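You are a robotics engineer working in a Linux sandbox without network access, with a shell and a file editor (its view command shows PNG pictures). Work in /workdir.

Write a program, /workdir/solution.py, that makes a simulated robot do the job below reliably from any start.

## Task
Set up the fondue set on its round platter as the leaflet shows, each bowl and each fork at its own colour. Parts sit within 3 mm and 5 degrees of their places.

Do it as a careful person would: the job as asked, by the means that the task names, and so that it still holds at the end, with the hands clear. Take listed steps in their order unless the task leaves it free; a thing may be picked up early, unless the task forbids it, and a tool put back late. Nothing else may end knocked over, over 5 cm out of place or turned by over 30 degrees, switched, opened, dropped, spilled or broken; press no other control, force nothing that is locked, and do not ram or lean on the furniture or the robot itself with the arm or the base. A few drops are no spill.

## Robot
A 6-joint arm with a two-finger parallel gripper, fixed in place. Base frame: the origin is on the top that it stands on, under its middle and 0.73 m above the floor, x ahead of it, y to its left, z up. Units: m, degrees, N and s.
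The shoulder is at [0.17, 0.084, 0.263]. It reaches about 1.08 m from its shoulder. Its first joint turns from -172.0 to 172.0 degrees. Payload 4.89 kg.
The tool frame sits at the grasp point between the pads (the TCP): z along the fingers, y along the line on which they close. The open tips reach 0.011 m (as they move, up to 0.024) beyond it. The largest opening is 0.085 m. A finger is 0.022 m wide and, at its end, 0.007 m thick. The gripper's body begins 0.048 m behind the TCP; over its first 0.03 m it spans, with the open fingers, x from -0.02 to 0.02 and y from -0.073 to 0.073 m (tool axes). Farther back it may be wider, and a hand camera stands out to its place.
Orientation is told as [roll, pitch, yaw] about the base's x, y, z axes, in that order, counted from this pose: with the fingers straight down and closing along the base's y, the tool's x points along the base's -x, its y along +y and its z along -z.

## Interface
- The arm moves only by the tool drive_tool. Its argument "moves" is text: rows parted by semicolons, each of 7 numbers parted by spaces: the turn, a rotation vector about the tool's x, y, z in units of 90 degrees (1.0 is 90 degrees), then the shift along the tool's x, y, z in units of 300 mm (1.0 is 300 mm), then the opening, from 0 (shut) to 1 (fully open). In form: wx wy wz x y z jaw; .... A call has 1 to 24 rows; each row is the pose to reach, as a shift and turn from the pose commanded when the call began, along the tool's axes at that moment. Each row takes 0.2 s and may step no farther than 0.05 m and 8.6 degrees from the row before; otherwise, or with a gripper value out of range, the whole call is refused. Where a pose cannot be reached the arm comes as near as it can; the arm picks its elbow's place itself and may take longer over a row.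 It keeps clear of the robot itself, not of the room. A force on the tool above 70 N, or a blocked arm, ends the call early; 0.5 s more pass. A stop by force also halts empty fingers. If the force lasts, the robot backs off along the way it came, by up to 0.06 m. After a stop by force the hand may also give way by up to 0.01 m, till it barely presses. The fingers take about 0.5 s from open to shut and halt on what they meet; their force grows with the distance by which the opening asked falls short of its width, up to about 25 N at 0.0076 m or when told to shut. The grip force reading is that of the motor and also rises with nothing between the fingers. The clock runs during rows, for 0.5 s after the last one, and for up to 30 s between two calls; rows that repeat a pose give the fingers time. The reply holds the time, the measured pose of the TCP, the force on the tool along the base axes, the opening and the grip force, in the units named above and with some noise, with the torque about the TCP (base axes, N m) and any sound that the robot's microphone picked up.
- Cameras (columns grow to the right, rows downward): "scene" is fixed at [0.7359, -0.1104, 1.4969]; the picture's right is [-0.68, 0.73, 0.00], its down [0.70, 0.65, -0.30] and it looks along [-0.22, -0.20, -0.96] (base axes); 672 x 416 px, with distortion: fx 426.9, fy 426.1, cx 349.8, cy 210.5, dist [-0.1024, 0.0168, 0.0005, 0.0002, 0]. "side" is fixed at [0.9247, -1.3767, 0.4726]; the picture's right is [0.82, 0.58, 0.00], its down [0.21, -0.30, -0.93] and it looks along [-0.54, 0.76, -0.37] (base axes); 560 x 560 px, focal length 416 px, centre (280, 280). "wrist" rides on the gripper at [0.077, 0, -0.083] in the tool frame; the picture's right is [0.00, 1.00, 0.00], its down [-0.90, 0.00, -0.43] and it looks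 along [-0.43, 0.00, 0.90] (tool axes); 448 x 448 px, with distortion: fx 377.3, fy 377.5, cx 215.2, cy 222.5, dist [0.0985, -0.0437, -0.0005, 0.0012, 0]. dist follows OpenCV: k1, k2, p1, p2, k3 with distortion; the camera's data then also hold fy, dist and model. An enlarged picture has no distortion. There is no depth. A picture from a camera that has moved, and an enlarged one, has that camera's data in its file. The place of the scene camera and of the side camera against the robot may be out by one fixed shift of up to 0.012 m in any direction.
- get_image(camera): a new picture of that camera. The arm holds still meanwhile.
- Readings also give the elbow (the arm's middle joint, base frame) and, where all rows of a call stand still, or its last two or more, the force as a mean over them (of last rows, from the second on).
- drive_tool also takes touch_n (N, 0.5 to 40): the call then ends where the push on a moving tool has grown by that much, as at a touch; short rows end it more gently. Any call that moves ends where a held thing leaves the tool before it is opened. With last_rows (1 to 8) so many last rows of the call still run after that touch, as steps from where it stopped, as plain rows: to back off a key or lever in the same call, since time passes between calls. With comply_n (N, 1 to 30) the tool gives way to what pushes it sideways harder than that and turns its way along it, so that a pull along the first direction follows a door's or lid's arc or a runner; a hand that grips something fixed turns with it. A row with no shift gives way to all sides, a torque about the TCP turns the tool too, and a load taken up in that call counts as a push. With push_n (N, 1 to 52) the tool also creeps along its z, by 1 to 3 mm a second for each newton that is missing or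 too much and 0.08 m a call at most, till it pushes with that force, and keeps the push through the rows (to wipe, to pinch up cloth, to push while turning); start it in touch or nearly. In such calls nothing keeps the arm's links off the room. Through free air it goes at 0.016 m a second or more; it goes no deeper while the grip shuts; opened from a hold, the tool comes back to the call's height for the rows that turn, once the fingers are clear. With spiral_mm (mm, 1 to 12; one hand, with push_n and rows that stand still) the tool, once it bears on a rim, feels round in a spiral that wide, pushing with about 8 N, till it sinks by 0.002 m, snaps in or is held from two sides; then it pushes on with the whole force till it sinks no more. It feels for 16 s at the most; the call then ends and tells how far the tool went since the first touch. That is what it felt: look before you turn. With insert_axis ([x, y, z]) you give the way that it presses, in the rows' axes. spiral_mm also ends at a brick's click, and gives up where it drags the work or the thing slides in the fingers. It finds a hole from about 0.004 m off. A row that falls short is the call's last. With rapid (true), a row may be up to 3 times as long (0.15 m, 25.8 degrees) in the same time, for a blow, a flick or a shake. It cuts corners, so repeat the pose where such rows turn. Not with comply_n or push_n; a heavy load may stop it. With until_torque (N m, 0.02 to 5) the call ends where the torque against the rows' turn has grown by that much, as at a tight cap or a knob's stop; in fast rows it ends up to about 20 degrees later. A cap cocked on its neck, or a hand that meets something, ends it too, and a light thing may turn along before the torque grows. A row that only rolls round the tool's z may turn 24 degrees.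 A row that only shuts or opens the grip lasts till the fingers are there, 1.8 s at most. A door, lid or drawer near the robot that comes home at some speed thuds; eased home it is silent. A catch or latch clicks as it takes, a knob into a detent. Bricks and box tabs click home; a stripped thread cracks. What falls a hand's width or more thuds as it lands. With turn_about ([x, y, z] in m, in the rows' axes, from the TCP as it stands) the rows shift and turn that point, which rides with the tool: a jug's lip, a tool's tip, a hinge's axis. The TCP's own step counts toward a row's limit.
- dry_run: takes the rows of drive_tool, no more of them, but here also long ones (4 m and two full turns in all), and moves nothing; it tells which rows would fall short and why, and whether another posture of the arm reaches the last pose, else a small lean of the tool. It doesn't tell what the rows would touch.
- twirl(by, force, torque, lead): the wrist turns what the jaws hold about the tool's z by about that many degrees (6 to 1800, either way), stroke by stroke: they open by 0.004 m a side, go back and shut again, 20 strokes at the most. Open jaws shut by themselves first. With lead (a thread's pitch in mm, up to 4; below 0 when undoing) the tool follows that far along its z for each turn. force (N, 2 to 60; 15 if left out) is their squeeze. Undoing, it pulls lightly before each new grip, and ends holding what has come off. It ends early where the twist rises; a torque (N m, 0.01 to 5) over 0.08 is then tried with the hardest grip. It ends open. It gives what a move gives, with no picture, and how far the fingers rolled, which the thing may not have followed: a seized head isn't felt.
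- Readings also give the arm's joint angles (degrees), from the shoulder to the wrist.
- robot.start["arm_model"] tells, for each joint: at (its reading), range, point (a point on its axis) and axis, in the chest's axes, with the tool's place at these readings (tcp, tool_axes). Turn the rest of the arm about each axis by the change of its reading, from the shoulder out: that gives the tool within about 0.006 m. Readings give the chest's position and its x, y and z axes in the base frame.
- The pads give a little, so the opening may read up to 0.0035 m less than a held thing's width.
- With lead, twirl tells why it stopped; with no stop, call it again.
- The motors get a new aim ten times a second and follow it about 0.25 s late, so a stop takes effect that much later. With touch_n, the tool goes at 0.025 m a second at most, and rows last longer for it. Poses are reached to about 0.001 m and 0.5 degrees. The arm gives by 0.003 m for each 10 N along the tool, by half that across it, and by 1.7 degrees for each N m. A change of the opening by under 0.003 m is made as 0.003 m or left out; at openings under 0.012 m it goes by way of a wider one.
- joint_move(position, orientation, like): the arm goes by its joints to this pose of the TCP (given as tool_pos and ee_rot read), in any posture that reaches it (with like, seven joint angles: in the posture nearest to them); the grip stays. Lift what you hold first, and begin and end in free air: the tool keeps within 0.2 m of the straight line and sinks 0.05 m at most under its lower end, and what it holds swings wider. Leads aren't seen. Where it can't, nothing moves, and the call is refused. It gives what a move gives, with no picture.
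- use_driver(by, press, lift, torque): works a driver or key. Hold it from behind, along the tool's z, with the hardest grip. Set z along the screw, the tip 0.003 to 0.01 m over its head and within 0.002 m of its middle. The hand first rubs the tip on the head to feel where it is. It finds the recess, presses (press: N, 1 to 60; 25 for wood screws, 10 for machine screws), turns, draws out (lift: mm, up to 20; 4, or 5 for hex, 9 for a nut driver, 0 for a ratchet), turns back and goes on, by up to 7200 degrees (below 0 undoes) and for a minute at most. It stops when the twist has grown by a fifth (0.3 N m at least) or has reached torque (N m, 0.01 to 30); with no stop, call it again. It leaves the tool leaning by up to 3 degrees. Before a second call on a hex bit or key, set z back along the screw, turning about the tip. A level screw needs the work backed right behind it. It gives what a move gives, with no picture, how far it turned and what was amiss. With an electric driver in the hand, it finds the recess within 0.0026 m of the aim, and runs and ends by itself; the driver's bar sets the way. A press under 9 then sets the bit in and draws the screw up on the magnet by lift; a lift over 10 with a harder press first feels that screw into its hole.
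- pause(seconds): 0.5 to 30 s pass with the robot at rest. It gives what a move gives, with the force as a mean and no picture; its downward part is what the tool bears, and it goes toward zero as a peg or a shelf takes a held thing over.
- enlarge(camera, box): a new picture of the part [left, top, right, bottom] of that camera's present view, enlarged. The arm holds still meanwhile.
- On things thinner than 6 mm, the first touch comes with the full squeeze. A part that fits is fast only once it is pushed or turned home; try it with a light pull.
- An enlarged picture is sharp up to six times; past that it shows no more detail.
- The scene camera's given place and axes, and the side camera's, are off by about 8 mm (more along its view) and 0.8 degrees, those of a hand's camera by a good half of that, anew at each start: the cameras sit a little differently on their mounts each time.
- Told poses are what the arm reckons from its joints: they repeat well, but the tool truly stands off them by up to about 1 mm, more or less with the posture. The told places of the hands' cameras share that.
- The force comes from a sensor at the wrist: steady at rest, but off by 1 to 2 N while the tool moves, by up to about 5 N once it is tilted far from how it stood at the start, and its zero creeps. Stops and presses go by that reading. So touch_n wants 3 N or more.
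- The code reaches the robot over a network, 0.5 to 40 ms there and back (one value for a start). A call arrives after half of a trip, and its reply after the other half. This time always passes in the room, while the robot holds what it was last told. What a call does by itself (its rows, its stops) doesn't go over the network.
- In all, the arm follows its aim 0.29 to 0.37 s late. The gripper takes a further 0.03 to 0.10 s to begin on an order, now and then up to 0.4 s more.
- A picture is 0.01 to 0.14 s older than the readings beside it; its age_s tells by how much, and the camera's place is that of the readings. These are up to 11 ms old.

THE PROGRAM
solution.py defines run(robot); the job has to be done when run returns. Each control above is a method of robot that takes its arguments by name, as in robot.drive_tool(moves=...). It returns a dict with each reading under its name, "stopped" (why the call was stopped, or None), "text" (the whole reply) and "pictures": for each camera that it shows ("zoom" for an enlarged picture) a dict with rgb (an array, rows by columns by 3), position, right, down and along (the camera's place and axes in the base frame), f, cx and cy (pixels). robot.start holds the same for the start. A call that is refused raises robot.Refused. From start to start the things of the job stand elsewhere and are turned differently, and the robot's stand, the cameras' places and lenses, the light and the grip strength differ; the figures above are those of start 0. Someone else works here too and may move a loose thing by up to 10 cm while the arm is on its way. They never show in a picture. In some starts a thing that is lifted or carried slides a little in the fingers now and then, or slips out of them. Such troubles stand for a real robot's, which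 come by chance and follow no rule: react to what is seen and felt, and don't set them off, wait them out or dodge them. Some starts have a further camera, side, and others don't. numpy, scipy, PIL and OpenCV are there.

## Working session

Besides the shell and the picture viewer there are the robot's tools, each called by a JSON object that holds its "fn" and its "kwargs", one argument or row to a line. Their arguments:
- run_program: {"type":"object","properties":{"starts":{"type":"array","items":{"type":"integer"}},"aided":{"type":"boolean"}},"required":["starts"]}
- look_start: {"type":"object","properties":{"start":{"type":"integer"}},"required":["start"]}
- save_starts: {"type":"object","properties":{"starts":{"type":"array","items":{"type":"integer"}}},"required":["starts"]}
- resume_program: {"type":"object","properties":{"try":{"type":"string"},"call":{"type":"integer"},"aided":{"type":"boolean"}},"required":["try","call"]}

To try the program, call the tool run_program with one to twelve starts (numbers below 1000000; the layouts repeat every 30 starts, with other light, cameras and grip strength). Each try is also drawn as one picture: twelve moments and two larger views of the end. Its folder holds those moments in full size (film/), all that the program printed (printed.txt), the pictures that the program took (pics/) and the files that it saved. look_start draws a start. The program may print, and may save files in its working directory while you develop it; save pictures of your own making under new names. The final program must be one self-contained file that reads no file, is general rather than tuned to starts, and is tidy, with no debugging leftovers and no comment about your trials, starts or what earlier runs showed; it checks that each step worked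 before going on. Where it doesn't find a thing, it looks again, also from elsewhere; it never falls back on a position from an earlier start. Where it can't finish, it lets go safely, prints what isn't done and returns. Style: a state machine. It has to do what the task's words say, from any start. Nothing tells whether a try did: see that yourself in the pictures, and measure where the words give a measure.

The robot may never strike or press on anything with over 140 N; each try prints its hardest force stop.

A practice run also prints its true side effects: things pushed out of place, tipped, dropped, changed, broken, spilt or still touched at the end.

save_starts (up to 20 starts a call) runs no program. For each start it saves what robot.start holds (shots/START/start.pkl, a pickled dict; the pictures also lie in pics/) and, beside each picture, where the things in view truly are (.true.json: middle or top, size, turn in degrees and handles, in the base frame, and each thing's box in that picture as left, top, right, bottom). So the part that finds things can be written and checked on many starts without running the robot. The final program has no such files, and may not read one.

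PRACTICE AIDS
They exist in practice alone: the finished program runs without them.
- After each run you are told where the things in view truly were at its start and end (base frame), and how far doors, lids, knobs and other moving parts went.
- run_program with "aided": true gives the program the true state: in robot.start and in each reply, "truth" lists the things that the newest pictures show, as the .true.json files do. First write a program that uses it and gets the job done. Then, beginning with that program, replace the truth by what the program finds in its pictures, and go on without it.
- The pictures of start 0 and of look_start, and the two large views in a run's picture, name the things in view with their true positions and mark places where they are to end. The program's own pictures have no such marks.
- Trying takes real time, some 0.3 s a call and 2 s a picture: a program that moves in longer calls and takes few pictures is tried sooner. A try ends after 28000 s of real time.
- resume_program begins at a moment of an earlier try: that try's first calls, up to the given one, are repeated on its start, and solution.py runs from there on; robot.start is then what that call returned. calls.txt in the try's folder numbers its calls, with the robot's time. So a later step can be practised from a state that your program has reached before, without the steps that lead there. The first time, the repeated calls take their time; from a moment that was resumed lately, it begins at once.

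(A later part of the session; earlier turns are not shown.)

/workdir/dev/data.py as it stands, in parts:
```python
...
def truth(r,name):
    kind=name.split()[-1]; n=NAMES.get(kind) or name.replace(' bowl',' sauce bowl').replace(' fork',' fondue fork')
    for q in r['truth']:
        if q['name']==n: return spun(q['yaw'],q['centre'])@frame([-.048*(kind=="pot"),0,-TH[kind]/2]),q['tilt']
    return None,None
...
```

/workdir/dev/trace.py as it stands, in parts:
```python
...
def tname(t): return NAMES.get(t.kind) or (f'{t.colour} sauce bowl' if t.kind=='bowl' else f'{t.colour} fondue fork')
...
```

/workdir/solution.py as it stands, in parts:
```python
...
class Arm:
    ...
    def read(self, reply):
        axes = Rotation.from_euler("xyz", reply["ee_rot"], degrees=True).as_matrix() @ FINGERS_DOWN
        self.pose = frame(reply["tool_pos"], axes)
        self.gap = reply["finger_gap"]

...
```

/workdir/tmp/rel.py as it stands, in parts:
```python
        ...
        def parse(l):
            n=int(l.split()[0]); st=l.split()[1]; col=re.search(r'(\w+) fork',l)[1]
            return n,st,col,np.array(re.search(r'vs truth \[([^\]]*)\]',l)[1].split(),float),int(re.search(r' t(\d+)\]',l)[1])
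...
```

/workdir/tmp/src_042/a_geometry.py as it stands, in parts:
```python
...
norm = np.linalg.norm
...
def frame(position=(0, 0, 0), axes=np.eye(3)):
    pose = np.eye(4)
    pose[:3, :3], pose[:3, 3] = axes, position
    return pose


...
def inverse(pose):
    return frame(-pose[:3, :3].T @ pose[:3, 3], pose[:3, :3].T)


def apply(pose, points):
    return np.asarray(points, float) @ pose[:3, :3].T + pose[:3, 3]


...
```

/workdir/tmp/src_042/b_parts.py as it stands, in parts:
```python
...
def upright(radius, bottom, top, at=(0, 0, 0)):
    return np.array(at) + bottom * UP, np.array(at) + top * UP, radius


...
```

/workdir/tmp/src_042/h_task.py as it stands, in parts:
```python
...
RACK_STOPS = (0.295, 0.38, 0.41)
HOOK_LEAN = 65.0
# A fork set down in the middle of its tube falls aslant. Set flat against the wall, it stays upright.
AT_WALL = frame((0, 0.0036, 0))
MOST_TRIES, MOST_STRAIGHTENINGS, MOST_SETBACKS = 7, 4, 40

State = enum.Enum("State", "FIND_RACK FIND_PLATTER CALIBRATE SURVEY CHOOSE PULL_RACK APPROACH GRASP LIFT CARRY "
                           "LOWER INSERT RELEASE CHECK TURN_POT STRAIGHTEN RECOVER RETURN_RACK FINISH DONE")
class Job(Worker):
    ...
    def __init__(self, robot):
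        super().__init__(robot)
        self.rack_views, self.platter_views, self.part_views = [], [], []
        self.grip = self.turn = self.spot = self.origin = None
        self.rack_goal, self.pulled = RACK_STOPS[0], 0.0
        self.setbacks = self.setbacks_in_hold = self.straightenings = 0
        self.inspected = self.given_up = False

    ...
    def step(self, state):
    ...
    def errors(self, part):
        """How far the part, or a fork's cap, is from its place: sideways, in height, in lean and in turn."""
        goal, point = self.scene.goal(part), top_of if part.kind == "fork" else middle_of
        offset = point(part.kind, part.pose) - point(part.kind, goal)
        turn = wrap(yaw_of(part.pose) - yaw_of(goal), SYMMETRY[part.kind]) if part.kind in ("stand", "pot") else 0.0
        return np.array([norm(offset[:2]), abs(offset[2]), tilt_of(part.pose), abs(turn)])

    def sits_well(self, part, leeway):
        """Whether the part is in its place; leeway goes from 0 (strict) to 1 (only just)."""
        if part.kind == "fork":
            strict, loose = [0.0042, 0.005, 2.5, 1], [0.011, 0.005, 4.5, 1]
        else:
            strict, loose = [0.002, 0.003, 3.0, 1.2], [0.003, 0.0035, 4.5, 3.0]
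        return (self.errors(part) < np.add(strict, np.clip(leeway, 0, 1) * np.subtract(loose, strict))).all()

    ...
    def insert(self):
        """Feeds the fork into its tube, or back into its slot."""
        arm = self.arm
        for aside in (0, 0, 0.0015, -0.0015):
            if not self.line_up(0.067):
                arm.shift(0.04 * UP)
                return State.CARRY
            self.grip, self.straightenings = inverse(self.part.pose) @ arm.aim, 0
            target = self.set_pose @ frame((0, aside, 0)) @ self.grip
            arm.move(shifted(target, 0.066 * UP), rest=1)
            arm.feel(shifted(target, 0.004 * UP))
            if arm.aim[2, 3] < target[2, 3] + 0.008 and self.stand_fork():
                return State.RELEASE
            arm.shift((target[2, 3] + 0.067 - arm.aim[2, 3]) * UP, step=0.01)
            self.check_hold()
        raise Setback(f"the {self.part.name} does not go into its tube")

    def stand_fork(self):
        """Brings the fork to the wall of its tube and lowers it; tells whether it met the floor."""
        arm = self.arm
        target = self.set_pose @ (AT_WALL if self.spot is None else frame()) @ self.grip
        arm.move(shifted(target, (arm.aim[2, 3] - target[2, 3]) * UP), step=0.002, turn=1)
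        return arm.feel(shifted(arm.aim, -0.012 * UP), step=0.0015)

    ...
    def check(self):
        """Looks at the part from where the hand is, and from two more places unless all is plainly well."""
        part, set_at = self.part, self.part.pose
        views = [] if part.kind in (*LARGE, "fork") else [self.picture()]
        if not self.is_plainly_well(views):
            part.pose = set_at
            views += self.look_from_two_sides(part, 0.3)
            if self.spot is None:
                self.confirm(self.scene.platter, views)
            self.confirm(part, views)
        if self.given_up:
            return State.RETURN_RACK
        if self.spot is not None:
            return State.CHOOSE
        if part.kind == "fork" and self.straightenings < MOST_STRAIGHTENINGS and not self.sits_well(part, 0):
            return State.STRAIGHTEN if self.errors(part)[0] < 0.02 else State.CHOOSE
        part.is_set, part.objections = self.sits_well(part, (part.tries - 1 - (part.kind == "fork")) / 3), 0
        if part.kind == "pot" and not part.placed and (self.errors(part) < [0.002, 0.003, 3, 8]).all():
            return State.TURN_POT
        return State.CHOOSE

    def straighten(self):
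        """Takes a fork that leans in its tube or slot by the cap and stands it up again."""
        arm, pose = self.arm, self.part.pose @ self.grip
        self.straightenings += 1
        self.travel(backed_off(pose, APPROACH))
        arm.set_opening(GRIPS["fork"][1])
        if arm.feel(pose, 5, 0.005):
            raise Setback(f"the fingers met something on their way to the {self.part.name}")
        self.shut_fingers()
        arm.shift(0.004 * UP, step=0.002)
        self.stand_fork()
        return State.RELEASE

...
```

```bash
cd /workdir && cat src/c_arm.py; sed -n 130,150p src/e_shapes.py; cat dev/mkexp.py dev/exp_shift.py dev/resume.py dev/trace.py
```

```text
# ------------------------------------------------------------------ the arm's shape and its clearance

FULL_OPENING = 0.085
SHOULDER = np.array([0.06, 0.0, 0.263])
UPPER_ARM, FOREARM = 0.425, 0.392
LINK_RADII = np.array([0.080, 0.080, 0.065, 0.060, 0.046])
ARM_MARGIN = 0.008
MAST_ANGLE = -105.0


def posture(pose):
    """Joint angles (1, 2, 4, 5, 6, 7) and the links' end points, or None out of reach."""
    tcp, x, y, z = pose[:3, 3], pose[:3, 0], pose[:3, 1], pose[:3, 2]
    wrist = tcp - 0.242 * z - SHOULDER
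    if np.hypot(*wrist[:2]) < 0.2:
        return None
    j1 = np.arctan2(wrist[1], wrist[0]) - np.arcsin(0.134 / np.hypot(*wrist[:2]))
    ahead = np.array([np.cos(j1), np.sin(j1), 0])
    side = np.array([-ahead[1], ahead[0], 0])
    if abs(z @ side) > 0.95:
        return None
    link = unit(z[2] * -ahead + (z @ ahead) * UP)
    knuckle = wrist - 0.1 * link
    out, up = knuckle @ ahead, knuckle[2]
    bend = (out ** 2 + up ** 2 - UPPER_ARM ** 2 - FOREARM ** 2) / (2 * UPPER_ARM * FOREARM)
    if not -0.92 < bend < 0.965:
        return None
    j4 = np.arccos(bend)
    j2 = np.arctan2(out, up) - np.arctan2(FOREARM * np.sin(j4), UPPER_ARM + FOREARM * bend)
    j5 = j2 + j4 + np.arctan2(link[2], link @ ahead)
    joints = np.degrees([j1, j2, j4, j5, np.arccos(z @ side), np.arctan2(y @ link, -x @ link)])
    if joints[0] < MAST_ANGLE or abs(joints[5]) > 168 or not -55 < joints[3] < 200:
        return None
    elbow = UPPER_ARM * (np.sin(j2) * ahead + np.cos(j2) * UP)
    links = [(0.138 * side, elbow + 0.138 * side), (elbow + 0.007 * side, knuckle - 0.127 * side),
             (knuckle - 0.127 * side, knuckle), (knuckle, wrist), (wrist, wrist + 0.11 * z)]
    return joints, np.array(links) + SHOULDER


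def finger_reach(gap):
    """How far the finger tips stand out beyond the TCP."""
    return np.sqrt(0.0572 ** 2 - (gap / 2 - 0.005) ** 2) - 0.0332


def hand_boxes(gap):
    """Boxes in the tool frame, for y >= 0: pad, finger, linkage, body and camera mount."""
    tip, half = finger_reach(gap), gap / 2
    boxes = np.array([[-0.011, half, tip - 0.02, 0.011, half + 0.010, tip],
                      [-0.012, half, tip - 0.04, 0.012, half + 0.016, tip - 0.018],
                      [-0.020, max(half - 0.012, 0), -0.05, 0.020, half + 0.031, tip - 0.036],
                      [-0.020, -0.1, -0.100, 0.020, 0.062 + 0.13 * gap, -0.048],
                      [-0.042, -0.1, -0.150, 0.042, 0.042, -0.075],
                      [-0.064, -0.1, -0.116, 0.103, 0.024, -0.072]])
    return boxes[:, :3], boxes[:, 3:]


def load_distance(solids, points):
    """Signed distances from points, given in a part's frame, to that part."""
    nearest = []
    for start, end, radius in solids:
        length = norm(end - start)
        along = (points - start) @ (end - start) / length
        across = norm(points - start - np.outer(along / length, end - start), axis=1)
        outside = np.stack([across - radius, np.maximum(-along, along - length)], 1)
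        nearest.append(norm(np.maximum(outside, 0), axis=1) + np.minimum(outside.max(1), 0))
    return np.min(nearest, 0)


class Space:
    """Tells how much room the arm, the hand and a held part have among the obstacles."""

    def __init__(self, balls):
        self.points, self.radii = balls[:, :3], balls[:, 3]

    def arm_room(self, pose):
        found = posture(pose)
        if found is None:
            return -1.0
        room = 1.0
        for (start, end), radius in zip(found[1], LINK_RADII):
            low = min(start[2], end[2])
            near = self.points[:, 2] > low - radius - 0.05
            gaps = line_distance(self.points[near], start, end) - self.radii[near]
            room = min(room, gaps.min(initial=low - TRAY_TOP) - radius - ARM_MARGIN)
        return room

    def hand_room(self, pose, gap):
        low, high = hand_boxes(gap)
        local = apply(inverse(pose), self.points)
        local[:, 1] = abs(local[:, 1])
        near = (abs(local - [0.02, 0, -0.06]) < [0.14, 0.13, 0.14]).all(1)
        gaps = box_distance(local[near], low, high).min(1) - self.radii[near]
        rise = pose[2, :3] * [1, -np.sign(pose[2, 1]), 1]
        lowest = pose[2, 3] + (np.where(rise > 0, low, high) @ rise).min()
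        return gaps.min(initial=lowest + 0.005)

    def load_room(self, pose, kind):
        local = apply(inverse(pose), self.points)
        near = norm(local, axis=1) < 0.3
        gaps = load_distance(SOLIDS[kind], local[near]) - self.radii[near]
        balls = OUTLINES[kind]
        return gaps.min(initial=(apply(pose, balls[:, :3])[:, 2] - balls[:, 3]).min() - TRAY_TOP)

    def room(self, poses, gap, load=None, give_up=-0.02):
        """The least room along the poses; load is (kind, the part's pose in the tool frame)."""
        least = 1.0
        for pose in poses:
            least = min(least, self.arm_room(pose))
            if least > give_up:
                least = min(least, self.hand_room(pose, gap))
            if least > give_up and load:
                least = min(least, self.load_room(pose @ load[1], load[0]))
            if least <= give_up:
                break
        return least


def lean_and_yaw(pose):
    """Splits the tool's orientation; the yaw is unwound as the last joint has to turn."""
    lean = swing(-UP, pose[:3, 2])
    yaw = azimuth(rotation(-lean) @ -pose[:3, 0])
    wrist = pose[:3, 3] - 0.242 * pose[:3, 2] - SHOULDER
    found = posture(pose)
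    natural = found[0][0] - found[0][5] if found else azimuth(wrist) - 15
    return lean, natural + wrap(yaw - natural)


def between(start, end, step=0.045, turn=8.0):
    """Poses along the straight way from one pose (left out) to another."""
    (lean0, yaw0), (lean1, yaw1) = lean_and_yaw(start), lean_and_yaw(end)
    shift = end[:3, 3] - start[:3, 3]
    count = int(max(norm(shift) / step, (abs(yaw1 - yaw0) + norm(lean1 - lean0)) / turn) + 0.999)
    return [frame(start[:3, 3] + f * shift,
                  rotation(lean0 + f * (lean1 - lean0)) @ rotation((yaw0 + f * (yaw1 - yaw0)) * UP) @ FINGERS_DOWN)
            for f in np.linspace(0, 1, max(count, 1) + 1)[1:]]


def along_way(corners, step=0.045, turn=8.0):
    return [pose for start, end in zip(corners, corners[1:]) for pose in between(start, end, step, turn)]


def detours(start, end, limit):
    """Corners to put between two poses, from the shortest way to ever wider ones; none is ahead of the limit."""
    def at_height(pose, z):
        return shifted(pose, max(z - pose[2, 3], 0) * UP)

    yield []
    low, middle = min(start[2, 3], end[2, 3]), (start[:3, 3] + end[:3, 3]) / 2
    bends = [out for out in (0.035, 0.07, 0.11, 0.15) if middle[0] + out < limit]
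    ways = itertools.product((0.015, 0.035, 0.05, 0.07, 0.12, 0.18, 0.25, 0.32), [0, *bends])
    for rise, out in sorted(ways, key=lambda way: way[0] + way[1] / 2):
        above_start, above_end = at_height(start, low + rise), at_height(end, low + rise)
        halfway = between(above_start, above_end, 0.01)
        bend = [shifted(halfway[len(halfway) // 2], [out, 0, 0])] if out else []
        yield [above_start, *bend, above_end]
    random = np.random.default_rng(0)
    for _ in range(120):
        z = low + random.uniform(0.02, 0.32)
        via = np.minimum([*(middle[:2] + random.normal([0.06, 0], 0.1)), z], [limit, np.inf, np.inf])
        yield [at_height(start, z * random.integers(2)), frame(via, start[:3, :3]),
               frame(via, end[:3, :3]), at_height(end, z * random.integers(2))]


def find_way(space, start, end, gap, load, limit):
    """Corners of a short way between two poses, or None. Only near its ends may it be tight."""
    ends = [(pose[:3, 3], max(space.room([pose], gap, load), -0.03)) for pose in (start, end)]
    if ends[1][1] < 0:
        return None
    for wanted in (0.014, 0.004):
        for vias in detours(start, end, limit):
            corners = [start]
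            for pose in vias + [end]:
                if not np.allclose(pose, corners[-1], atol=1e-4):
                    corners.append(pose)
            if all(max(space.room([pose], gap, load), -0.03)
                   >= min(wanted, *(room - 0.002 + 15 * wanted * norm(pose[:3, 3] - at) for at, room in ends))
                   for pose in along_way(corners, 0.015, 5.0)):
                return corners[1:]
    return None


# ------------------------------------------------------------------ driving the arm

class Setback(Exception):
    """A step did not go as planned."""


class Arm:
    """Drives the tool by absolute poses and keeps track of the pose last commanded."""

    def __init__(self, robot):
        self.robot = robot
        self.read(robot.start)
        self.aim = self.pose
        self.opening = min(self.gap, FULL_OPENING)

    def read(self, reply):
        axes = Rotation.from_euler("xyz", reply["ee_rot"], degrees=True).as_matrix() @ FINGERS_DOWN
        self.pose = frame(reply["tool_pos"], axes)
        self.gap = reply["finger_gap"]

    def correct_aim(self):
        """Stops by touch leave the commanded pose a little unsure; the reading at rest helps to restore it."""
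        self.aim = shifted(self.aim, 0.3 * (self.pose - self.aim)[:3, 3])

    def send(self, poses, **options):
        steps = [inverse(self.aim) @ pose for pose in poses]
        rows = [[*rotation_vector(step[:3, :3]) / 90, *step[:3, 3] / 0.3, self.opening / FULL_OPENING]
                for step in steps]
        reply = self.robot.drive_tool(moves=";".join(" ".join(f"{value:.5f}" for value in row) for row in rows),
                                      **options)
        self.read(reply)
        return reply

    def step_back(self, passed):
        """Goes back from the limit of the arm's reach to the last pose that it passed before."""
        nearest = np.argmin([norm(pose - self.pose) for pose in passed])
        self.aim, back = self.pose, passed[max(nearest - 1, 0)]
        self.send(between(self.aim, back)[:22] + [back])

    def drive(self, poses, **options):
        """Runs through the poses, one to a row; tells whether a touch ended it early."""
        while poses:
            back = self.aim[:3, :3].T
            batch = list(itertools.takewhile(lambda pose: np.trace(back @ pose[:3, :3]) > -0.9, poses[:24]))
            poses = poses[len(batch):]
            reply = self.send(batch, **options)
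            stopped, fell_short = reply["stopped"], "out of reach" in reply["text"]
            if stopped and "row's line" in stopped:
                line = batch[-1][:3, 3] - self.aim[:3, 3]
                done = (self.pose[:3, 3] - self.aim[:3, 3]) @ line / (line @ line + 1e-12)
                self.aim = shifted(self.aim, done * line)
                return True
            if fell_short:
                self.step_back([self.aim, *batch])
            if stopped or fell_short or norm(batch[-1][:3, 3] - self.pose[:3, 3]) > 0.015:
                self.aim = self.pose
                raise Setback(stopped or "the arm fell short")
            self.aim = batch[-1]
        return False

    def move(self, *corners, step=0.045, turn=8.0, rest=2, **options):
        poses = along_way([self.aim, *corners], step, turn) or [self.aim]
        return self.drive(poses + poses[-1:] * rest, **options)

    def shift(self, shift, step=0.02):
        self.move(shifted(self.aim, shift), step=step)

    def feel(self, pose, force=3.0, step=0.003):
        """Creeps toward the pose; tells whether it met something on the way."""
        return self.move(pose, step=step, rest=0, touch_n=force)

    def set_opening(self, opening):
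        self.opening = float(np.clip(opening, 0, FULL_OPENING))
        self.drive([self.aim] * 3)
    ring=Shape(
        rims=[(0.0641, 0.008, ALL), (0.0273, 0.028, ALL), (0.0289, 0.0165, NEAR), (0.0277, 0.0147, FAR)]
        + [(0.0034, 0, ALL, spun(a) @ frame([0.043, 0, 0.0123], rotation([0, 14, 0]))) for a in range(0, 360, 60)],
        covers=[(height, 0.0272, 0.0282) for height in (0.028, 0.025, 0.022, 0.019)],
        patches=[("steel", circle(0.052, 12, 0.011 * UP, np.pi / 12))]),
    fork=Shape(
        rims=HANDLE_RIMS,
        bodies=[(frame(), [(0.0017, 0.040), (0.0017, 0.135)]),
                (frame(), [(0.0050, 0.147), (0.0059, 0.180), (0.0060, 0.226)])],
        lines=TINES,
        covers=[(0.2283, 0, 0.0056), (0.18, 0, 0.0055), (0.146, 0, 0.004)],
        patches=CAP),
    handle=Shape(rims=HANDLE_RIMS, covers=[(0.2283, 0, 0.0056)]),
    cap=Shape(rims=HANDLE_RIMS[:3], bodies=[(frame(), [(0.0060, 0.200), (0.0060, 0.226)])], patches=CAP),
    tines=Shape(lines=TINES, bodies=[(frame(), [(0.0017, 0.040), (0.0017, 0.060)])]),
    rack=Shape(
        lines=[(rectangle(-0.017, 0.017, -0.132, 0.132, RACK_TOP), UP), (rectangle(*TRAY, TRAY_TOP)[:4], UP),
               (rectangle(*TRAY, TRAY_TOP)[3:], (-1, 0, 0.3))]
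        + [([(x, -0.132, TRAY_TOP), (x, 0.132, TRAY_TOP)], (x, 0, 0)) for x in (-0.017, 0.017)]
        + [([(x, y - 0.004, RACK_TOP), (x, y + 0.004, RACK_TOP)], UP) for x in (-0.002, 0.002) for y in SLOTS],
        patches=[("wood", np.array([[0.009, y, RACK_TOP] for y in SLOTS]))]),
import sys,pickle,os
run,call,state,exp=sys.argv[1],int(sys.argv[2]),sys.argv[3],sys.argv[4]
c=[s for s in pickle.load(open(f'runs/{run}/states.pkl','rb')) if s[0]==call and s[1]==state][0]
os.system(f'python3 dev/build.py dev/trace.py {exp}')
open('solution.py','a').write(f"RESUME={(*c,9999)!r}\n"); print(c[:2])
def run(robot):
    global AT_WALL
    r=Spy(robot); job=r.job=Job.__new__(Job); Job.__init__(job,r); r.n=RESUME[0]; restore(job,RESUME[2]); arm,S=job.arm,job.scene
    N={t.name:t for t in S.things}; out=[]
    def wrench():
        rep=arm.send([arm.aim]*3); return np.r_[rep['force'],rep['torque']]
    try:
      for name,trials in PLAN:
        f=job.part=N[name]; job.spot=None; job.turn=round(wrap(yaw_of(f.pose)-yaw_of(S.goal(f)))/90)*90; sp=S.space(f)
        job.grip=max(grips_for('fork'),key=lambda g:min(.012,room_to_work(sp,job.set_pose@g[0],.025,.07))/.003-g[1]-abs(lean_and_yaw(job.set_pose@g[0])[1]+180)/240)[0]
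        for h in trials:
            AT_WALL=frame((0,h/1000,0)); pose=f.pose@job.grip
            job.travel(backed_off(pose,APPROACH)); arm.set_opening(.025); arm.feel(pose,5,.005); job.shut_fingers(); arm.shift(.004*UP,step=.002); job.stand_fork()
            w1=wrench(); f.pose=job.set_pose; arm.set_opening(.025); w0=wrench(); arm.move(backed_off(arm.aim,APPROACH),step=.02)
            va=job.look_from_two_sides(f,.3); S.follow(S.platter,va); S.follow(f,va); R=job.set_pose[:3,:3].T
            ca=(R@(f.top-top_of('fork',S.goal(f))))[:2]*1000; w=w1-w0
            q=r.truth.get(tname(f),dict(tilt=-1,yaw=0,centre=[0,0,0]))
            print(f"{f.colour[:3]} h{h} p{norm(lean_and_yaw(job.set_pose@job.grip)[0]):.0f} cap {ca.round(1)} t{q['tilt']} y{q['yaw']:.0f} F {(R@w[:3]).round(1)} T {(R@w[3:]).round(3)}")
    except Exception: print(traceback.format_exc())
    _f.flush(); builtins.print('see trace')
PLAN=[(n+' fork',[2.8,3.4,4.0]*4) for n in ('green','blue','white','purple','red','yellow')]
"""resume.py RUN CALL [STATE] [maxcalls]: builds solution.py that goes on from the state that began after CALL calls"""
import sys,pickle,os
run,call=sys.argv[1],int(sys.argv[2])
c=[s for s in pickle.load(open(f'runs/{run}/states.pkl','rb')) if s[0]==call and (len(sys.argv)<4 or s[1]==sys.argv[3])][0]
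os.system('python3 dev/build.py dev/trace.py')
open('solution.py','a').write(f"RESUME={(*c,int(sys.argv[4]) if len(sys.argv)>4 else 9999)!r}\n"); print(c[:2])


# ---- development tracing (not part of the final program)
import pickle,time,builtins,traceback
_f=open('trace.txt','w')
def print(*a): builtins.print(*a,file=_f,flush=True)
np.set_printoptions(suppress=True,linewidth=200)
NAMES={'burner':'spirit burner','top':'burner top','stand':'iron pot stand','pot':'fondue pot','ring':'splash ring','platter':'fondue platter'}
TH=dict(burner=.03,top=.023,bowl=.036,stand=.088,pot=.085,ring=.028,fork=.23,platter=.082)
def tname(t): return NAMES.get(t.kind) or (f'{t.colour} sauce bowl' if t.kind=='bowl' else f'{t.colour} fondue fork')
class Spy:
    def __init__(s,r): s.r=r; s.start=r.start; s.Refused=r.Refused; s.log=[]; s.truth={}; s.tag=''; s.n=0; s.job=None; s.t=0; s.states=[]
    def __getattr__(s,n):
        def f(**k):
            rep=getattr(s.r,n)(**k); s.n+=1; s.t=rep.get('time_s',s.t)
            for t in rep.get('truth',[]): s.truth[t['name']]=t
            if rep.get('pictures'): s.log.append((f'{s.n}_{s.tag}',dict(rep,tool=s.job.arm.pose,gap=s.job.arm.gap)))
            if rep['stopped'] and 'as much as was asked' not in rep['stopped']: print('   STOP',s.n,rep['stopped'][:100],rep.get('force'),rep.get('tool_pos'),rep.get('finger_gap'))
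            for k in rep:
                if 'heard' in k or 'leant' in k or 'out of reach' in k: print('   NOTE',s.n,k,str(rep[k])[:100])
            return rep
        return f
def terr(r,t):
    q=r.truth.get(tname(t))
    if q is None or t.pose is None: return ''
    sym=SYMMETRY[t.kind]
    return f"[vs truth {((apply(t.pose,[.048*(t.kind=='pot'),0,TH[t.kind]/2])-q['centre'])*1000).round(1)} y{wrap(yaw_of(t.pose)-q['yaw'],sym) if sym else 0:.1f} t{q['tilt']}]"
def snapshot(job):
    d={k:v for k,v in job.__dict__.items() if k not in('step','robot','arm','scene','camera','part','rack_views','platter_views','part_views')}
    return pickle.dumps(dict(job=d,things=[dict(t.__dict__) for t in job.scene.things],leaflet=job.scene.leaflet,camera=dict(job.camera.__dict__),part=job.part and job.part.name,aim=job.arm.aim,opening=job.arm.opening,nviews=(len(job.rack_views),len(job.platter_views))))
def restore(job,blob):
    d=pickle.loads(blob); job.__dict__.update(d['job']); job.scene.leaflet=d['leaflet']; job.camera.__dict__.update(d['camera']); job.arm.aim=d['aim']; job.arm.opening=d['opening']
    for t,q in zip(job.scene.things,d['things']):
        t.__dict__.update(q); t.is_set=q.get('placed',t.is_set)
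        if t.name==d['part']: job.part=t
    v=job.picture(); job.rack_views=[v]*d['nviews'][0]; job.platter_views=[v]*d['nviews'][1]
RESUME=None
def run(robot):
    r=Spy(robot); job=r.job=Job(r); step=job.step
    def traced(state):
        r.tag=(job.part.name+'_' if job.part else '')+state.name; n0=r.n; c0=time.process_time(); r.states.append((r.n,state.name,snapshot(job)))
        nxt=step(state); p=job.part; s=''
        if p is not None and p.pose is not None and state.name not in('SURVEY',):
            s=f"{p.name} {(p.position*1000).round(1)} t{tilt_of(p.pose):.1f} gap {job.arm.gap*1000:.1f} {terr(r,p)}"
            if state.name in('LOWER','CHECK') and job.spot is None: s+=f" err {(job.errors(p)*[1000,1000,1,1]).round(1)} placed {p.placed}"
            if state.name in('APPROACH','CARRY'): l,y=lean_and_yaw(job.arm.aim); s+=f" lean {l[:2].round()} yaw {y:.0f}"
        if state.name in('SURVEY','CALIBRATE'): s='doubt: '+', '.join(t.name for t in job.scene.things if t.in_doubt)
        if state.name=='CALIBRATE': s+=f" cam {(job.camera.error[:3]*1000).round(1)} {np.degrees(job.camera.error[3:]).round(2)} leaflet {len(job.scene.leaflet)} {terr(r,job.scene.platter)}"
        if 'RACK' in state.name and job.scene.rack.pose is not None: s=f"rack {(job.scene.rack.position*1000).round()} yaw {yaw_of(job.scene.rack.pose):.1f} pulled {job.pulled:.3f}"
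        print(f"{n0:4d} {state.name:9s} cpu{time.process_time()-c0:4.1f} {s}")
        return nxt
    job.step=traced
    try:
        if RESUME:
            r.n=RESUME[0]; restore(job,RESUME[2]); state=State[RESUME[1]]
            while state is not State.DONE and r.n<RESUME[0]+RESUME[3]: state=job.step(state)
        else: job.run()
    except Exception: print(traceback.format_exc()); builtins.print(traceback.format_exc()[-600:])
    finally:
        pickle.dump(r.log,open('log.pkl','wb')); pickle.dump(r.states,open('states.pkl','wb'))
        builtins.print('undone:',[p.name for p in job.scene.parts if not p.placed],'setbacks',job.setbacks,'calls',r.n,'t',r.t)
```

```bash
cd /workdir && cat dev/sub.py && cat > tmp/edit43.py <<'EOF'
import re
p='src/h_task.py'; s=open(p).read()
def rep(a,b):
    global s
    assert s.count(a)==1,(s.count(a),a); s=s.replace(a,b)
rep('''# A fork set down in the middle of its tube falls aslant. Set flat against the wall, it stays upright.
AT_WALL = frame((0, 0.0036, 0))
MOST_TRIES, MOST_STRAIGHTENINGS, MOST_SETBACKS = 7, 4, 40
''','''# A fork set down in the middle of its tube falls aslant. Set flat against the wall, with its cap this far
# from the tube's axis, it stays upright.
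AT_WALL = np.array([0, 0.003, 0])
MOST_TRIES, MOST_STRAIGHTENINGS, MOST_SETBACKS = 7, 6, 40
''')
rep('''        self.rack_goal, self.pulled = RACK_STOPS[0], 0.0
''','''        self.rack_goal, self.pulled, self.to_wall = RACK_STOPS[0], 0.0, AT_WALL
''')
rep("strict, loose = [0.0042, 0.005, 2.5, 1], [0.011, 0.005, 4.5, 1]","strict, loose = [0.0035, 0.005, 2.5, 1], [0.011, 0.005, 4.5, 1]")
rep("self.grip, self.straightenings = inverse(self.part.pose) @ arm.aim, 0\n","self.grip, self.straightenings, self.to_wall = inverse(self.part.pose) @ arm.aim, 0, 1.2 * AT_WALL\n")
rep("target = self.set_pose @ (AT_WALL if self.spot is None else frame()) @ self.grip","target = self.set_pose @ (frame(self.to_wall) if self.spot is None else frame()) @ self.grip")
rep('''        if part.kind == "fork" and self.straightenings < MOST_STRAIGHTENINGS and not self.sits_well(part, 0):
            return State.STRAIGHTEN if self.errors(part)[0] < 0.02 else State.CHOOSE
        part.is_set, part.objections = self.sits_well(part, (part.tries - 1 - (part.kind == "fork")) / 3), 0
''','''        leeway = (part.tries - 1) / 3
        if part.kind == "fork":
            leeway = self.straightenings / 100
            if self.straightenings < MOST_STRAIGHTENINGS and not self.sits_well(part, leeway):
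                self.correct_way_to_wall()
                return State.STRAIGHTEN if self.errors(part)[0] < 0.02 else State.CHOOSE
            leeway += (part.tries - 1) / 8
        part.is_set, part.objections = self.sits_well(part, leeway), 0
''')
rep('''    def straighten(self):
''','''    def correct_way_to_wall(self):
        """Settles where to hold the fork's cap next, by where it came to rest the last time."""
        cap = apply(inverse(self.set_pose), self.part.top) * [1, 1, 0]
        if self.straightenings == 0:
            self.to_wall = AT_WALL
        elif norm(cap) < 2 * norm(AT_WALL):
            self.to_wall = self.to_wall + np.clip(0.7 * (AT_WALL - cap), -0.001, 0.001)
        elif cap @ AT_WALL < 0:
            self.to_wall = self.to_wall + AT_WALL / 6

    def straighten(self):
''')
open(p,'w').write(s)
p='dev/trace.py'; s=open(p).read()
if 'to_wall' not in s:
    rep('''        if state.name in('SURVEY','CALIBRATE')''','''        if state.name=='CHECK' and p is not None and p.kind=='fork' and job.spot is None:
            q=r.truth.get(tname(p)); B=inverse(job.set_pose)
            s+=f" FORK n{job.straightenings} turn {job.turn} wall {(wall0[:2]*1000).round(2).tolist()} cap {(apply(B,p.top)[:2]*1000).round(2).tolist()} mid {(apply(B,np.array(q['centre']))[:2]*1000).round(2).tolist() if q else None}"
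        if state.name in('SURVEY','CALIBRATE')''')
    rep("        nxt=step(state); p=job.part; s=''","        wall0=job.to_wall; nxt=step(state); p=job.part; s=''")
    open(p,'w').write(s)
EOF
python3 tmp/edit43.py && python3 dev/build.py dev/trace.py && python3 -c "import ast;ast.parse(open('solution.py').read())" && grep -n "def frame" -A6 src/a_geometry.py && grep -n "def top\b" -A3 src/b_parts.py; grep -n "def top(" -A3 src/b_parts.py
```

```text
def sub(f,a,b):
    f=f if '/' in f else __import__('glob').glob(f'src/{f}_*.py')[0]
    s=open(f).read(); assert s.count(a)==1,(f,a,s.count(a)); open(f,'w').write(s.replace(a,b))
def between(f,a,b,new):
    f=__import__('glob').glob(f'src/{f}_*.py')[0]
    s=open(f).read(); i=s.index(a); j=s.index(b,i); open(f,'w').write(s[:i]+new+s[j:])
49:def frame(position=(0, 0, 0), axes=np.eye(3)):
50-    pose = np.eye(4)
51-    pose[:3, :3], pose[:3, 3] = axes, position
52-    return pose
53-
54-
55-def spun(yaw, position=(0, 0, 0)):
101:    def top(self):
102-        return top_of(self.kind, self.pose)
103-
104-    def balls(self):
101:    def top(self):
102-        return top_of(self.kind, self.pose)
103-
104-    def balls(self):
```

{"fn": "run_program", "kwargs": {
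  "starts": [204,205,206,207,208,209,210,211],
  "aided": true
}}

```text
start 204: the program ran to its end; ended at 1439 s after 863 calls; force stops 0; side effects: none; picture: runs/043_start204/film.png
truly, at the start (base frame, m): fondue platter middle [0.254, -0.473, 0.041], turned 89.0 degrees; spirit burner middle [0.407, -0.266, 0.023], turned 14.0 degrees; burner top middle [0.307, -0.264, 0.02], turned 90.0 degrees; iron pot stand middle [0.383, -0.759, 0.052], turned 89.0 degrees; fondue pot middle [0.122, -0.829, 0.05], turned 180.0 degrees; splash ring middle [0.379, -0.92, 0.022], turned 89.0 degrees; red sauce bowl middle [0.307, -0.112, 0.026], turned 90.0 degrees; red fondue fork middle [0.2, -0.17, 0.123], turned 90.0 degrees; yellow sauce bowl middle [0.395, -0.188, 0.026], turned 90.0 degrees; yellow fondue fork middle [0.2, -0.05, 0.123], turned 90.0 degrees; green sauce bowl middle [0.261, -0.021, 0.026], turned -31.0 degrees; green fondue fork middle [0.2, -0.25, 0.123], turned 90.0 degrees; blue sauce bowl middle [0.395, -0.036, 0.026], turned 90.0 degrees; blue fondue fork middle [0.2, -0.09, 0.123], turned 90.0 degrees; white sauce bowl middle [0.478, -0.139, 0.018], turned -15.0 degrees; white fondue fork middle [0.2, -0.13, 0.123], turned 90.0 degrees
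truly, at the end (base frame, m): fondue platter middle [0.254, -0.473, 0.041], turned 89.0 degrees; spirit burner middle [0.254, -0.473, 0.037], turned 12.0 degrees; burner top middle [0.254, -0.473, 0.057], turned 89.0 degrees; iron pot stand middle [0.254, -0.473, 0.066], turned 88.0 degrees; fondue pot middle [0.279, -0.433, 0.145], turned 59.0 degrees; splash ring middle [0.255, -0.473, 0.195], turned 88.0 degrees; red sauce bowl middle [0.146, -0.471, 0.04], turned 29.0 degrees; red fondue fork middle [0.144, -0.407, 0.137], turned 89.0 degrees; yellow sauce bowl middle [0.203, -0.379, 0.04], turned 13.0 degrees; yellow fondue fork middle [0.259, -0.347, 0.137], turned 88.0 degrees; green sauce bowl middle [0.31, -0.381, 0.04], turned -58.0 degrees; green fondue fork middle [0.363, -0.412, 0.137], turned 89.0 degrees; blue sauce bowl middle [0.362, -0.476, 0.04], turned 74.0 degrees; blue fondue fork middle [0.364, -0.539, 0.137], turned 91.0 degrees; white sauce bowl middle [0.305, -0.568, 0.04], turned -32.0 degrees; white fondue fork middle [0.253, -0.599, 0.137], turned 88.0 degrees
undone: [] setbacks 0 calls 863 t 1439.2

start 205: the program ran to its end; ended at 1334 s after 799 calls; force stops 0; side effects: none; picture: runs/043_start205/film.png
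truly, at the start (base frame, m): fondue platter middle [0.299, -0.478, 0.041], turned 89.0 degrees; spirit burner middle [0.443, -0.263, 0.023], turned 90.0 degrees; burner top middle [0.355, -0.263, 0.02], turned 90.0 degrees; iron pot stand middle [0.431, -0.741, 0.052], turned 92.0 degrees; fondue pot middle [0.215, -0.874, 0.052], turned -3.0 degrees; splash ring middle [0.438, -0.901, 0.022], turned 92.0 degrees; red sauce bowl middle [0.355, -0.111, 0.026], turned 90.0 degrees; red fondue fork middle [0.247, -0.17, 0.123], turned 90.0 degrees; yellow sauce bowl middle [0.443, -0.187, 0.026], turned 90.0 degrees; yellow fondue fork middle [0.247, -0.05, 0.123], turned 90.0 degrees; green sauce bowl middle [0.348, -0.03, 0.026], turned -97.0 degrees; green fondue fork middle [0.247, -0.25, 0.123], turned 90.0 degrees; blue sauce bowl middle [0.467, -0.031, 0.026], turned 77.0 degrees; blue fondue fork middle [0.247, -0.09, 0.123], turned 90.0 degrees; white sauce bowl middle [0.443, -0.111, 0.026], turned 90.0 degrees; white fondue fork middle [0.247, -0.13, 0.123], turned 90.0 degrees
truly, at the end (base frame, m): fondue platter middle [0.299, -0.477, 0.041], turned 89.0 degrees; spirit burner middle [0.3, -0.477, 0.037], turned 119.0 degrees; burner top middle [0.3, -0.478, 0.057], turned 89.0 degrees; iron pot stand middle [0.3, -0.478, 0.066], turned 89.0 degrees; fondue pot middle [0.324, -0.437, 0.145], turned 59.0 degrees; splash ring middle [0.299, -0.478, 0.195], turned 89.0 degrees; red sauce bowl middle [0.192, -0.477, 0.04], turned 29.0 degrees; red fondue fork middle [0.193, -0.413, 0.137], turned 89.0 degrees; yellow sauce bowl middle [0.246, -0.384, 0.04], turned 15.0 degrees; yellow fondue fork middle [0.299, -0.351, 0.137], turned 89.0 degrees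; green sauce bowl middle [0.354, -0.385, 0.04], turned -98.0 degrees; green fondue fork middle [0.412, -0.416, 0.137], turned 85.0 degrees; blue sauce bowl middle [0.407, -0.479, 0.04], turned 79.0 degrees; blue fondue fork middle [0.409, -0.542, 0.137], turned 90.0 degrees; white sauce bowl middle [0.351, -0.572, 0.04], turned 29.0 degrees; white fondue fork middle [0.295, -0.603, 0.137], turned 89.0 degrees
undone: [] setbacks 2 calls 799 t 1333.8

start 206: the program ran to its end; ended at 1252 s after 752 calls; force stops 0; side effects: none; picture: runs/043_start206/film.png
truly, at the start (base frame, m): fondue platter middle [0.292, -0.476, 0.041], turned 88.0 degrees; spirit burner middle [0.527, -0.136, 0.015], turned 59.0 degrees; burner top middle [0.534, -0.249, 0.012], turned -64.0 degrees; iron pot stand middle [0.424, -0.721, 0.052], turned 90.0 degrees; fondue pot middle [0.183, -0.86, 0.051], turned -167.0 degrees; splash ring middle [0.454, -0.906, 0.022], turned 71.0 degrees; red sauce bowl middle [0.355, -0.111, 0.026], turned 90.0 degrees; red fondue fork middle [0.247, -0.17, 0.123], turned 90.0 degrees; yellow sauce bowl middle [0.436, -0.233, 0.026], turned -65.0 degrees; yellow fondue fork middle [0.247, -0.05, 0.123], turned 90.0 degrees; green sauce bowl middle [0.355, -0.035, 0.026], turned 90.0 degrees; green fondue fork middle [0.247, -0.25, 0.123], turned 90.0 degrees; blue sauce bowl middle [0.52, -0.014, 0.018], turned -7.0 degrees; blue fondue fork middle [0.247, -0.09, 0.123], turned 90.0 degrees; white sauce bowl middle [0.443, -0.111, 0.026], turned 90.0 degrees; white fondue fork middle [0.247, -0.13, 0.123], turned 90.0 degrees
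truly, at the end (base frame, m): fondue platter middle [0.292, -0.476, 0.041], turned 88.0 degrees; spirit burner middle [0.292, -0.476, 0.037], turned 61.0 degrees; burner top middle [0.293, -0.476, 0.057], turned -47.0 degrees; iron pot stand middle [0.292, -0.477, 0.066], turned 88.0 degrees; fondue pot middle [0.318, -0.436, 0.145], turned 58.0 degrees; splash ring middle [0.293, -0.476, 0.195], turned 28.0 degrees; red sauce bowl middle [0.184, -0.472, 0.04], turned 28.0 degrees; red fondue fork middle [0.186, -0.409, 0.137], turned 92.0 degrees; yellow sauce bowl middle [0.242, -0.381, 0.04], turned -139.0 degrees; yellow fondue fork middle [0.298, -0.35, 0.137], turned 88.0 degrees; green sauce bowl middle [0.35, -0.384, 0.04], turned 28.0 degrees; green fondue fork middle [0.405, -0.418, 0.137], turned 80.0 degrees; blue sauce bowl middle [0.399, -0.481, 0.04], turned 6.0 degrees; blue fondue fork middle [0.396, -0.543, 0.137], turned 88.0 degrees; white sauce bowl middle [0.342, -0.572, 0.04], turned 88.0 degrees; white fondue fork middle [0.285, -0.602, 0.137], turned 88.0 degrees
undone: [] setbacks 1 calls 752 t 1251.6

start 207: the program ran to its end; ended at 1818 s after 1071 calls; force stops 0; side effects: none; picture: runs/043_start207/film.png
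truly, at the start (base frame, m): fondue platter middle [0.296, -0.435, 0.041], turned 90.0 degrees; spirit burner middle [0.443, -0.213, 0.023], turned 90.0 degrees; burner top middle [0.355, -0.213, 0.02], turned 90.0 degrees; iron pot stand middle [0.435, -0.709, 0.052], turned 85.0 degrees; fondue pot middle [0.202, -0.774, 0.052], turned -16.0 degrees; splash ring middle [0.442, -0.869, 0.022], turned 100.0 degrees; red sauce bowl middle [0.355, -0.061, 0.026], turned 90.0 degrees; red fondue fork middle [0.247, -0.12, 0.123], turned 90.0 degrees; yellow sauce bowl middle [0.546, -0.197, 0.018], turned 150.0 degrees; yellow fondue fork middle [0.247, 0.0, 0.123], turned 90.0 degrees; green sauce bowl middle [0.355, 0.015, 0.026], turned 90.0 degrees; green fondue fork middle [0.247, -0.2, 0.123], turned 90.0 degrees; blue sauce bowl middle [0.443, 0.015, 0.026], turned 90.0 degrees; blue fondue fork middle [0.247, -0.04, 0.123], turned 90.0 degrees; white sauce bowl middle [0.527, -0.052, 0.018], turned 37.0 degrees; white fondue fork middle [0.247, -0.08, 0.123], turned 90.0 degrees
truly, at the end (base frame, m): fondue platter middle [0.296, -0.436, 0.041], turned 90.0 degrees; spirit burner middle [0.296, -0.436, 0.037], turned 74.0 degrees; burner top middle [0.296, -0.436, 0.057], turned 90.0 degrees; iron pot stand middle [0.296, -0.436, 0.066], turned 90.0 degrees; fondue pot middle [0.32, -0.395, 0.145], turned 60.0 degrees; splash ring middle [0.296, -0.437, 0.195], turned 90.0 degrees; red sauce bowl middle [0.188, -0.436, 0.04], turned 30.0 degrees; red fondue fork middle [0.188, -0.372, 0.137], turned 89.0 degrees; yellow sauce bowl middle [0.243, -0.342, 0.04], turned 135.0 degrees; yellow fondue fork middle [0.298, -0.31, 0.137], turned 87.0 degrees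; green sauce bowl middle [0.35, -0.343, 0.04], turned 15.0 degrees; green fondue fork middle [0.407, -0.373, 0.137], turned 89.0 degrees; blue sauce bowl middle [0.404, -0.436, 0.04], turned 90.0 degrees; blue fondue fork middle [0.408, -0.498, 0.137], turned -68.0 degrees; white sauce bowl middle [0.35, -0.529, 0.04], turned 67.0 degrees; white fondue fork middle [0.297, -0.562, 0.137], turned 90.0 degrees
undone: [] setbacks 2 calls 1071 t 1818.0

start 208: the program ran to its end; ended at 1032 s after 652 calls; force stops 0; side effects: none; picture: runs/043_start208/film.png
truly, at the start (base frame, m): fondue platter middle [0.294, -0.481, 0.041], turned 92.0 degrees; spirit burner middle [0.443, -0.263, 0.023], turned 90.0 degrees; burner top middle [0.355, -0.263, 0.02], turned 90.0 degrees; iron pot stand middle [0.422, -0.734, 0.052], turned 92.0 degrees; fondue pot middle [0.265, -0.8, 0.051], turned 92.0 degrees; splash ring middle [0.488, -0.911, 0.022], turned -177.0 degrees; red sauce bowl middle [0.355, -0.111, 0.026], turned 90.0 degrees; red fondue fork middle [0.247, -0.17, 0.123], turned 90.0 degrees; yellow sauce bowl middle [0.443, -0.187, 0.026], turned 90.0 degrees; yellow fondue fork middle [0.247, -0.05, 0.123], turned 90.0 degrees; green sauce bowl middle [0.329, -0.021, 0.026], turned -63.0 degrees; green fondue fork middle [0.247, -0.25, 0.123], turned 90.0 degrees; blue sauce bowl middle [0.44, -0.009, 0.026], turned -177.0 degrees; blue fondue fork middle [0.247, -0.09, 0.123], turned 90.0 degrees; white sauce bowl middle [0.509, -0.091, 0.018], turned 86.0 degrees; white fondue fork middle [0.247, -0.13, 0.123], turned 90.0 degrees
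truly, at the end (base frame, m): fondue platter middle [0.294, -0.481, 0.041], turned 92.0 degrees; spirit burner middle [0.294, -0.481, 0.037], turned 92.0 degrees; burner top middle [0.293, -0.481, 0.057], turned 92.0 degrees; iron pot stand middle [0.294, -0.481, 0.066], turned 92.0 degrees; fondue pot middle [0.316, -0.439, 0.145], turned 63.0 degrees; splash ring middle [0.294, -0.482, 0.195], turned -88.0 degrees; red sauce bowl middle [0.186, -0.486, 0.04], turned 33.0 degrees; red fondue fork middle [0.184, -0.423, 0.137], turned 92.0 degrees; yellow sauce bowl middle [0.236, -0.391, 0.04], turned 18.0 degrees; yellow fondue fork middle [0.289, -0.354, 0.137], turned 90.0 degrees; green sauce bowl middle [0.344, -0.386, 0.04], turned -121.0 degrees; green fondue fork middle [0.399, -0.413, 0.137], turned 96.0 degrees; blue sauce bowl middle [0.402, -0.477, 0.04], turned 168.0 degrees; blue fondue fork middle [0.407, -0.539, 0.137], turned 92.0 degrees; white sauce bowl middle [0.352, -0.572, 0.04], turned 58.0 degrees; white fondue fork middle [0.3, -0.607, 0.137], turned 92.0 degrees
undone: [] setbacks 0 calls 652 t 1031.9

start 209: the program ran to its end; ended at 1430 s after 881 calls; force stops 0; side effects: none; picture: runs/043_start209/film.png
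truly, at the start (base frame, m): fondue platter middle [0.29, -0.48, 0.041], turned 90.0 degrees; spirit burner middle [0.445, -0.264, 0.023], turned 90.0 degrees; burner top middle [0.357, -0.264, 0.02], turned 90.0 degrees; iron pot stand middle [0.452, -0.726, 0.052], turned 165.0 degrees; fondue pot middle [0.227, -0.862, 0.051], turned 84.0 degrees; splash ring middle [0.441, -0.933, 0.022], turned -21.0 degrees; red sauce bowl middle [0.357, -0.112, 0.026], turned 90.0 degrees; red fondue fork middle [0.25, -0.17, 0.123], turned 90.0 degrees; yellow sauce bowl middle [0.445, -0.188, 0.026], turned 90.0 degrees; yellow fondue fork middle [0.25, -0.05, 0.123], turned 90.0 degrees; green sauce bowl middle [0.368, -0.019, 0.026], turned 179.0 degrees; green fondue fork middle [0.25, -0.25, 0.123], turned 90.0 degrees; blue sauce bowl middle [0.515, -0.016, 0.018], turned 171.0 degrees; blue fondue fork middle [0.25, -0.09, 0.123], turned 90.0 degrees; white sauce bowl middle [0.535, -0.131, 0.018], turned 105.0 degrees; white fondue fork middle [0.25, -0.13, 0.123], turned 90.0 degrees
truly, at the end (base frame, m): fondue platter middle [0.29, -0.48, 0.041], turned 90.0 degrees; spirit burner middle [0.29, -0.48, 0.037], turned 120.0 degrees; burner top middle [0.29, -0.48, 0.057], turned 90.0 degrees; iron pot stand middle [0.29, -0.48, 0.066], turned -150.0 degrees; fondue pot middle [0.314, -0.438, 0.145], turned 59.0 degrees; splash ring middle [0.29, -0.48, 0.195], turned -30.0 degrees; red sauce bowl middle [0.183, -0.48, 0.04], turned 30.0 degrees; red fondue fork middle [0.18, -0.416, 0.137], turned 88.0 degrees; yellow sauce bowl middle [0.236, -0.387, 0.04], turned 0.0 degrees; yellow fondue fork middle [0.292, -0.354, 0.137], turned 91.0 degrees; green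 sauce bowl middle [0.344, -0.387, 0.04], turned 163.0 degrees; green fondue fork middle [0.401, -0.417, 0.137], turned 84.0 degrees; blue sauce bowl middle [0.398, -0.48, 0.04], turned 171.0 degrees; blue fondue fork middle [0.401, -0.543, 0.137], turned 91.0 degrees; white sauce bowl middle [0.344, -0.573, 0.04], turned 75.0 degrees; white fondue fork middle [0.293, -0.606, 0.137], turned 98.0 degrees
undone: [] setbacks 0 calls 881 t 1429.7

start 210: the program ran to its end; ended at 980 s after 643 calls; force stops 0; side effects: none; picture: runs/043_start210/film.png
truly, at the start (base frame, m): fondue platter middle [0.288, -0.479, 0.041], turned 90.0 degrees; spirit burner middle [0.443, -0.263, 0.023], turned 90.0 degrees; burner top middle [0.355, -0.263, 0.02], turned 90.0 degrees; iron pot stand middle [0.417, -0.749, 0.052], turned 99.0 degrees; fondue pot middle [0.181, -0.881, 0.049], turned -97.0 degrees; splash ring middle [0.468, -0.934, 0.022], turned -90.0 degrees; red sauce bowl middle [0.355, -0.111, 0.026], turned 90.0 degrees; red fondue fork middle [0.247, -0.17, 0.123], turned 90.0 degrees; yellow sauce bowl middle [0.518, -0.206, 0.018], turned -88.0 degrees; yellow fondue fork middle [0.247, -0.05, 0.123], turned 90.0 degrees; green sauce bowl middle [0.355, -0.035, 0.026], turned 90.0 degrees; green fondue fork middle [0.247, -0.25, 0.123], turned 90.0 degrees; blue sauce bowl middle [0.518, -0.02, 0.018], turned -174.0 degrees; blue fondue fork middle [0.247, -0.09, 0.123], turned 90.0 degrees; white sauce bowl middle [0.443, -0.111, 0.026], turned 90.0 degrees; white fondue fork middle [0.247, -0.13, 0.123], turned 90.0 degrees
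truly, at the end (base frame, m): fondue platter middle [0.288, -0.48, 0.041], turned 90.0 degrees; spirit burner middle [0.288, -0.48, 0.037], turned 75.0 degrees; burner top middle [0.288, -0.48, 0.057], turned 90.0 degrees; iron pot stand middle [0.288, -0.48, 0.066], turned 90.0 degrees; fondue pot middle [0.312, -0.438, 0.145], turned 60.0 degrees; splash ring middle [0.288, -0.48, 0.195], turned -149.0 degrees; red sauce bowl middle [0.181, -0.48, 0.04], turned 30.0 degrees; red fondue fork middle [0.181, -0.417, 0.137], turned 90.0 degrees; yellow sauce bowl middle [0.234, -0.386, 0.04], turned -102.0 degrees; yellow fondue fork middle [0.289, -0.353, 0.137], turned 90.0 degrees; green sauce bowl middle [0.342, -0.386, 0.04], turned 15.0 degrees; green fondue fork middle [0.395, -0.416, 0.137], turned 90.0 degrees; blue sauce bowl middle [0.396, -0.479, 0.04], turned -174.0 degrees; blue fondue fork middle [0.399, -0.542, 0.137], turned 91.0 degrees; white sauce bowl middle [0.343, -0.573, 0.04], turned 120.0 degrees; white fondue fork middle [0.291, -0.605, 0.137], turned 90.0 degrees
undone: [] setbacks 0 calls 643 t 979.5

start 211: the program ran to its end; ended at 1132 s after 689 calls; force stops 0; side effects: none; picture: runs/043_start211/film.png
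truly, at the start (base frame, m): fondue platter middle [0.266, -0.47, 0.041], turned 90.0 degrees; spirit burner middle [0.385, -0.264, 0.023], turned 89.0 degrees; burner top middle [0.298, -0.263, 0.02], turned 89.0 degrees; iron pot stand middle [0.457, -0.727, 0.049], turned -102.0 degrees; fondue pot middle [0.111, -0.835, 0.05], turned 166.0 degrees; splash ring middle [0.369, -0.926, 0.022], turned 71.0 degrees; red sauce bowl middle [0.3, -0.111, 0.026], turned 89.0 degrees; red fondue fork middle [0.192, -0.167, 0.123], turned 89.0 degrees; yellow sauce bowl middle [0.387, -0.188, 0.026], turned 89.0 degrees; yellow fondue fork middle [0.194, -0.047, 0.123], turned 89.0 degrees; green sauce bowl middle [0.267, -0.017, 0.026], turned -152.0 degrees; green fondue fork middle [0.19, -0.247, 0.123], turned 89.0 degrees; blue sauce bowl middle [0.417, -0.02, 0.026], turned -137.0 degrees; blue fondue fork middle [0.193, -0.087, 0.123], turned 89.0 degrees; white sauce bowl middle [0.388, -0.112, 0.026], turned 89.0 degrees; white fondue fork middle [0.192, -0.127, 0.123], turned 89.0 degrees
truly, at the end (base frame, m): fondue platter middle [0.267, -0.47, 0.041], turned 90.0 degrees; spirit burner middle [0.267, -0.47, 0.037], turned 104.0 degrees; burner top middle [0.267, -0.47, 0.057], turned 90.0 degrees; iron pot stand middle [0.267, -0.47, 0.066], turned -149.0 degrees; fondue pot middle [0.289, -0.428, 0.145], turned 61.0 degrees; splash ring middle [0.266, -0.47, 0.195], turned 91.0 degrees; red sauce bowl middle [0.159, -0.471, 0.04], turned 15.0 degrees; red fondue fork middle [0.156, -0.407, 0.137], turned 83.0 degrees; yellow sauce bowl middle [0.212, -0.377, 0.04], turned 15.0 degrees; yellow fondue fork middle [0.263, -0.344, 0.137], turned 91.0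 degrees; green sauce bowl middle [0.32, -0.375, 0.04], turned 179.0 degrees; green fondue fork middle [0.378, -0.406, 0.137], turned 90.0 degrees; blue sauce bowl middle [0.374, -0.469, 0.04], turned -135.0 degrees; blue fondue fork middle [0.378, -0.532, 0.137], turned 95.0 degrees; white sauce bowl middle [0.321, -0.563, 0.04], turned 29.0 degrees; white fondue fork middle [0.269, -0.596, 0.137], turned 90.0 degrees
undone: [] setbacks 0 calls 689 t 1132.3
```

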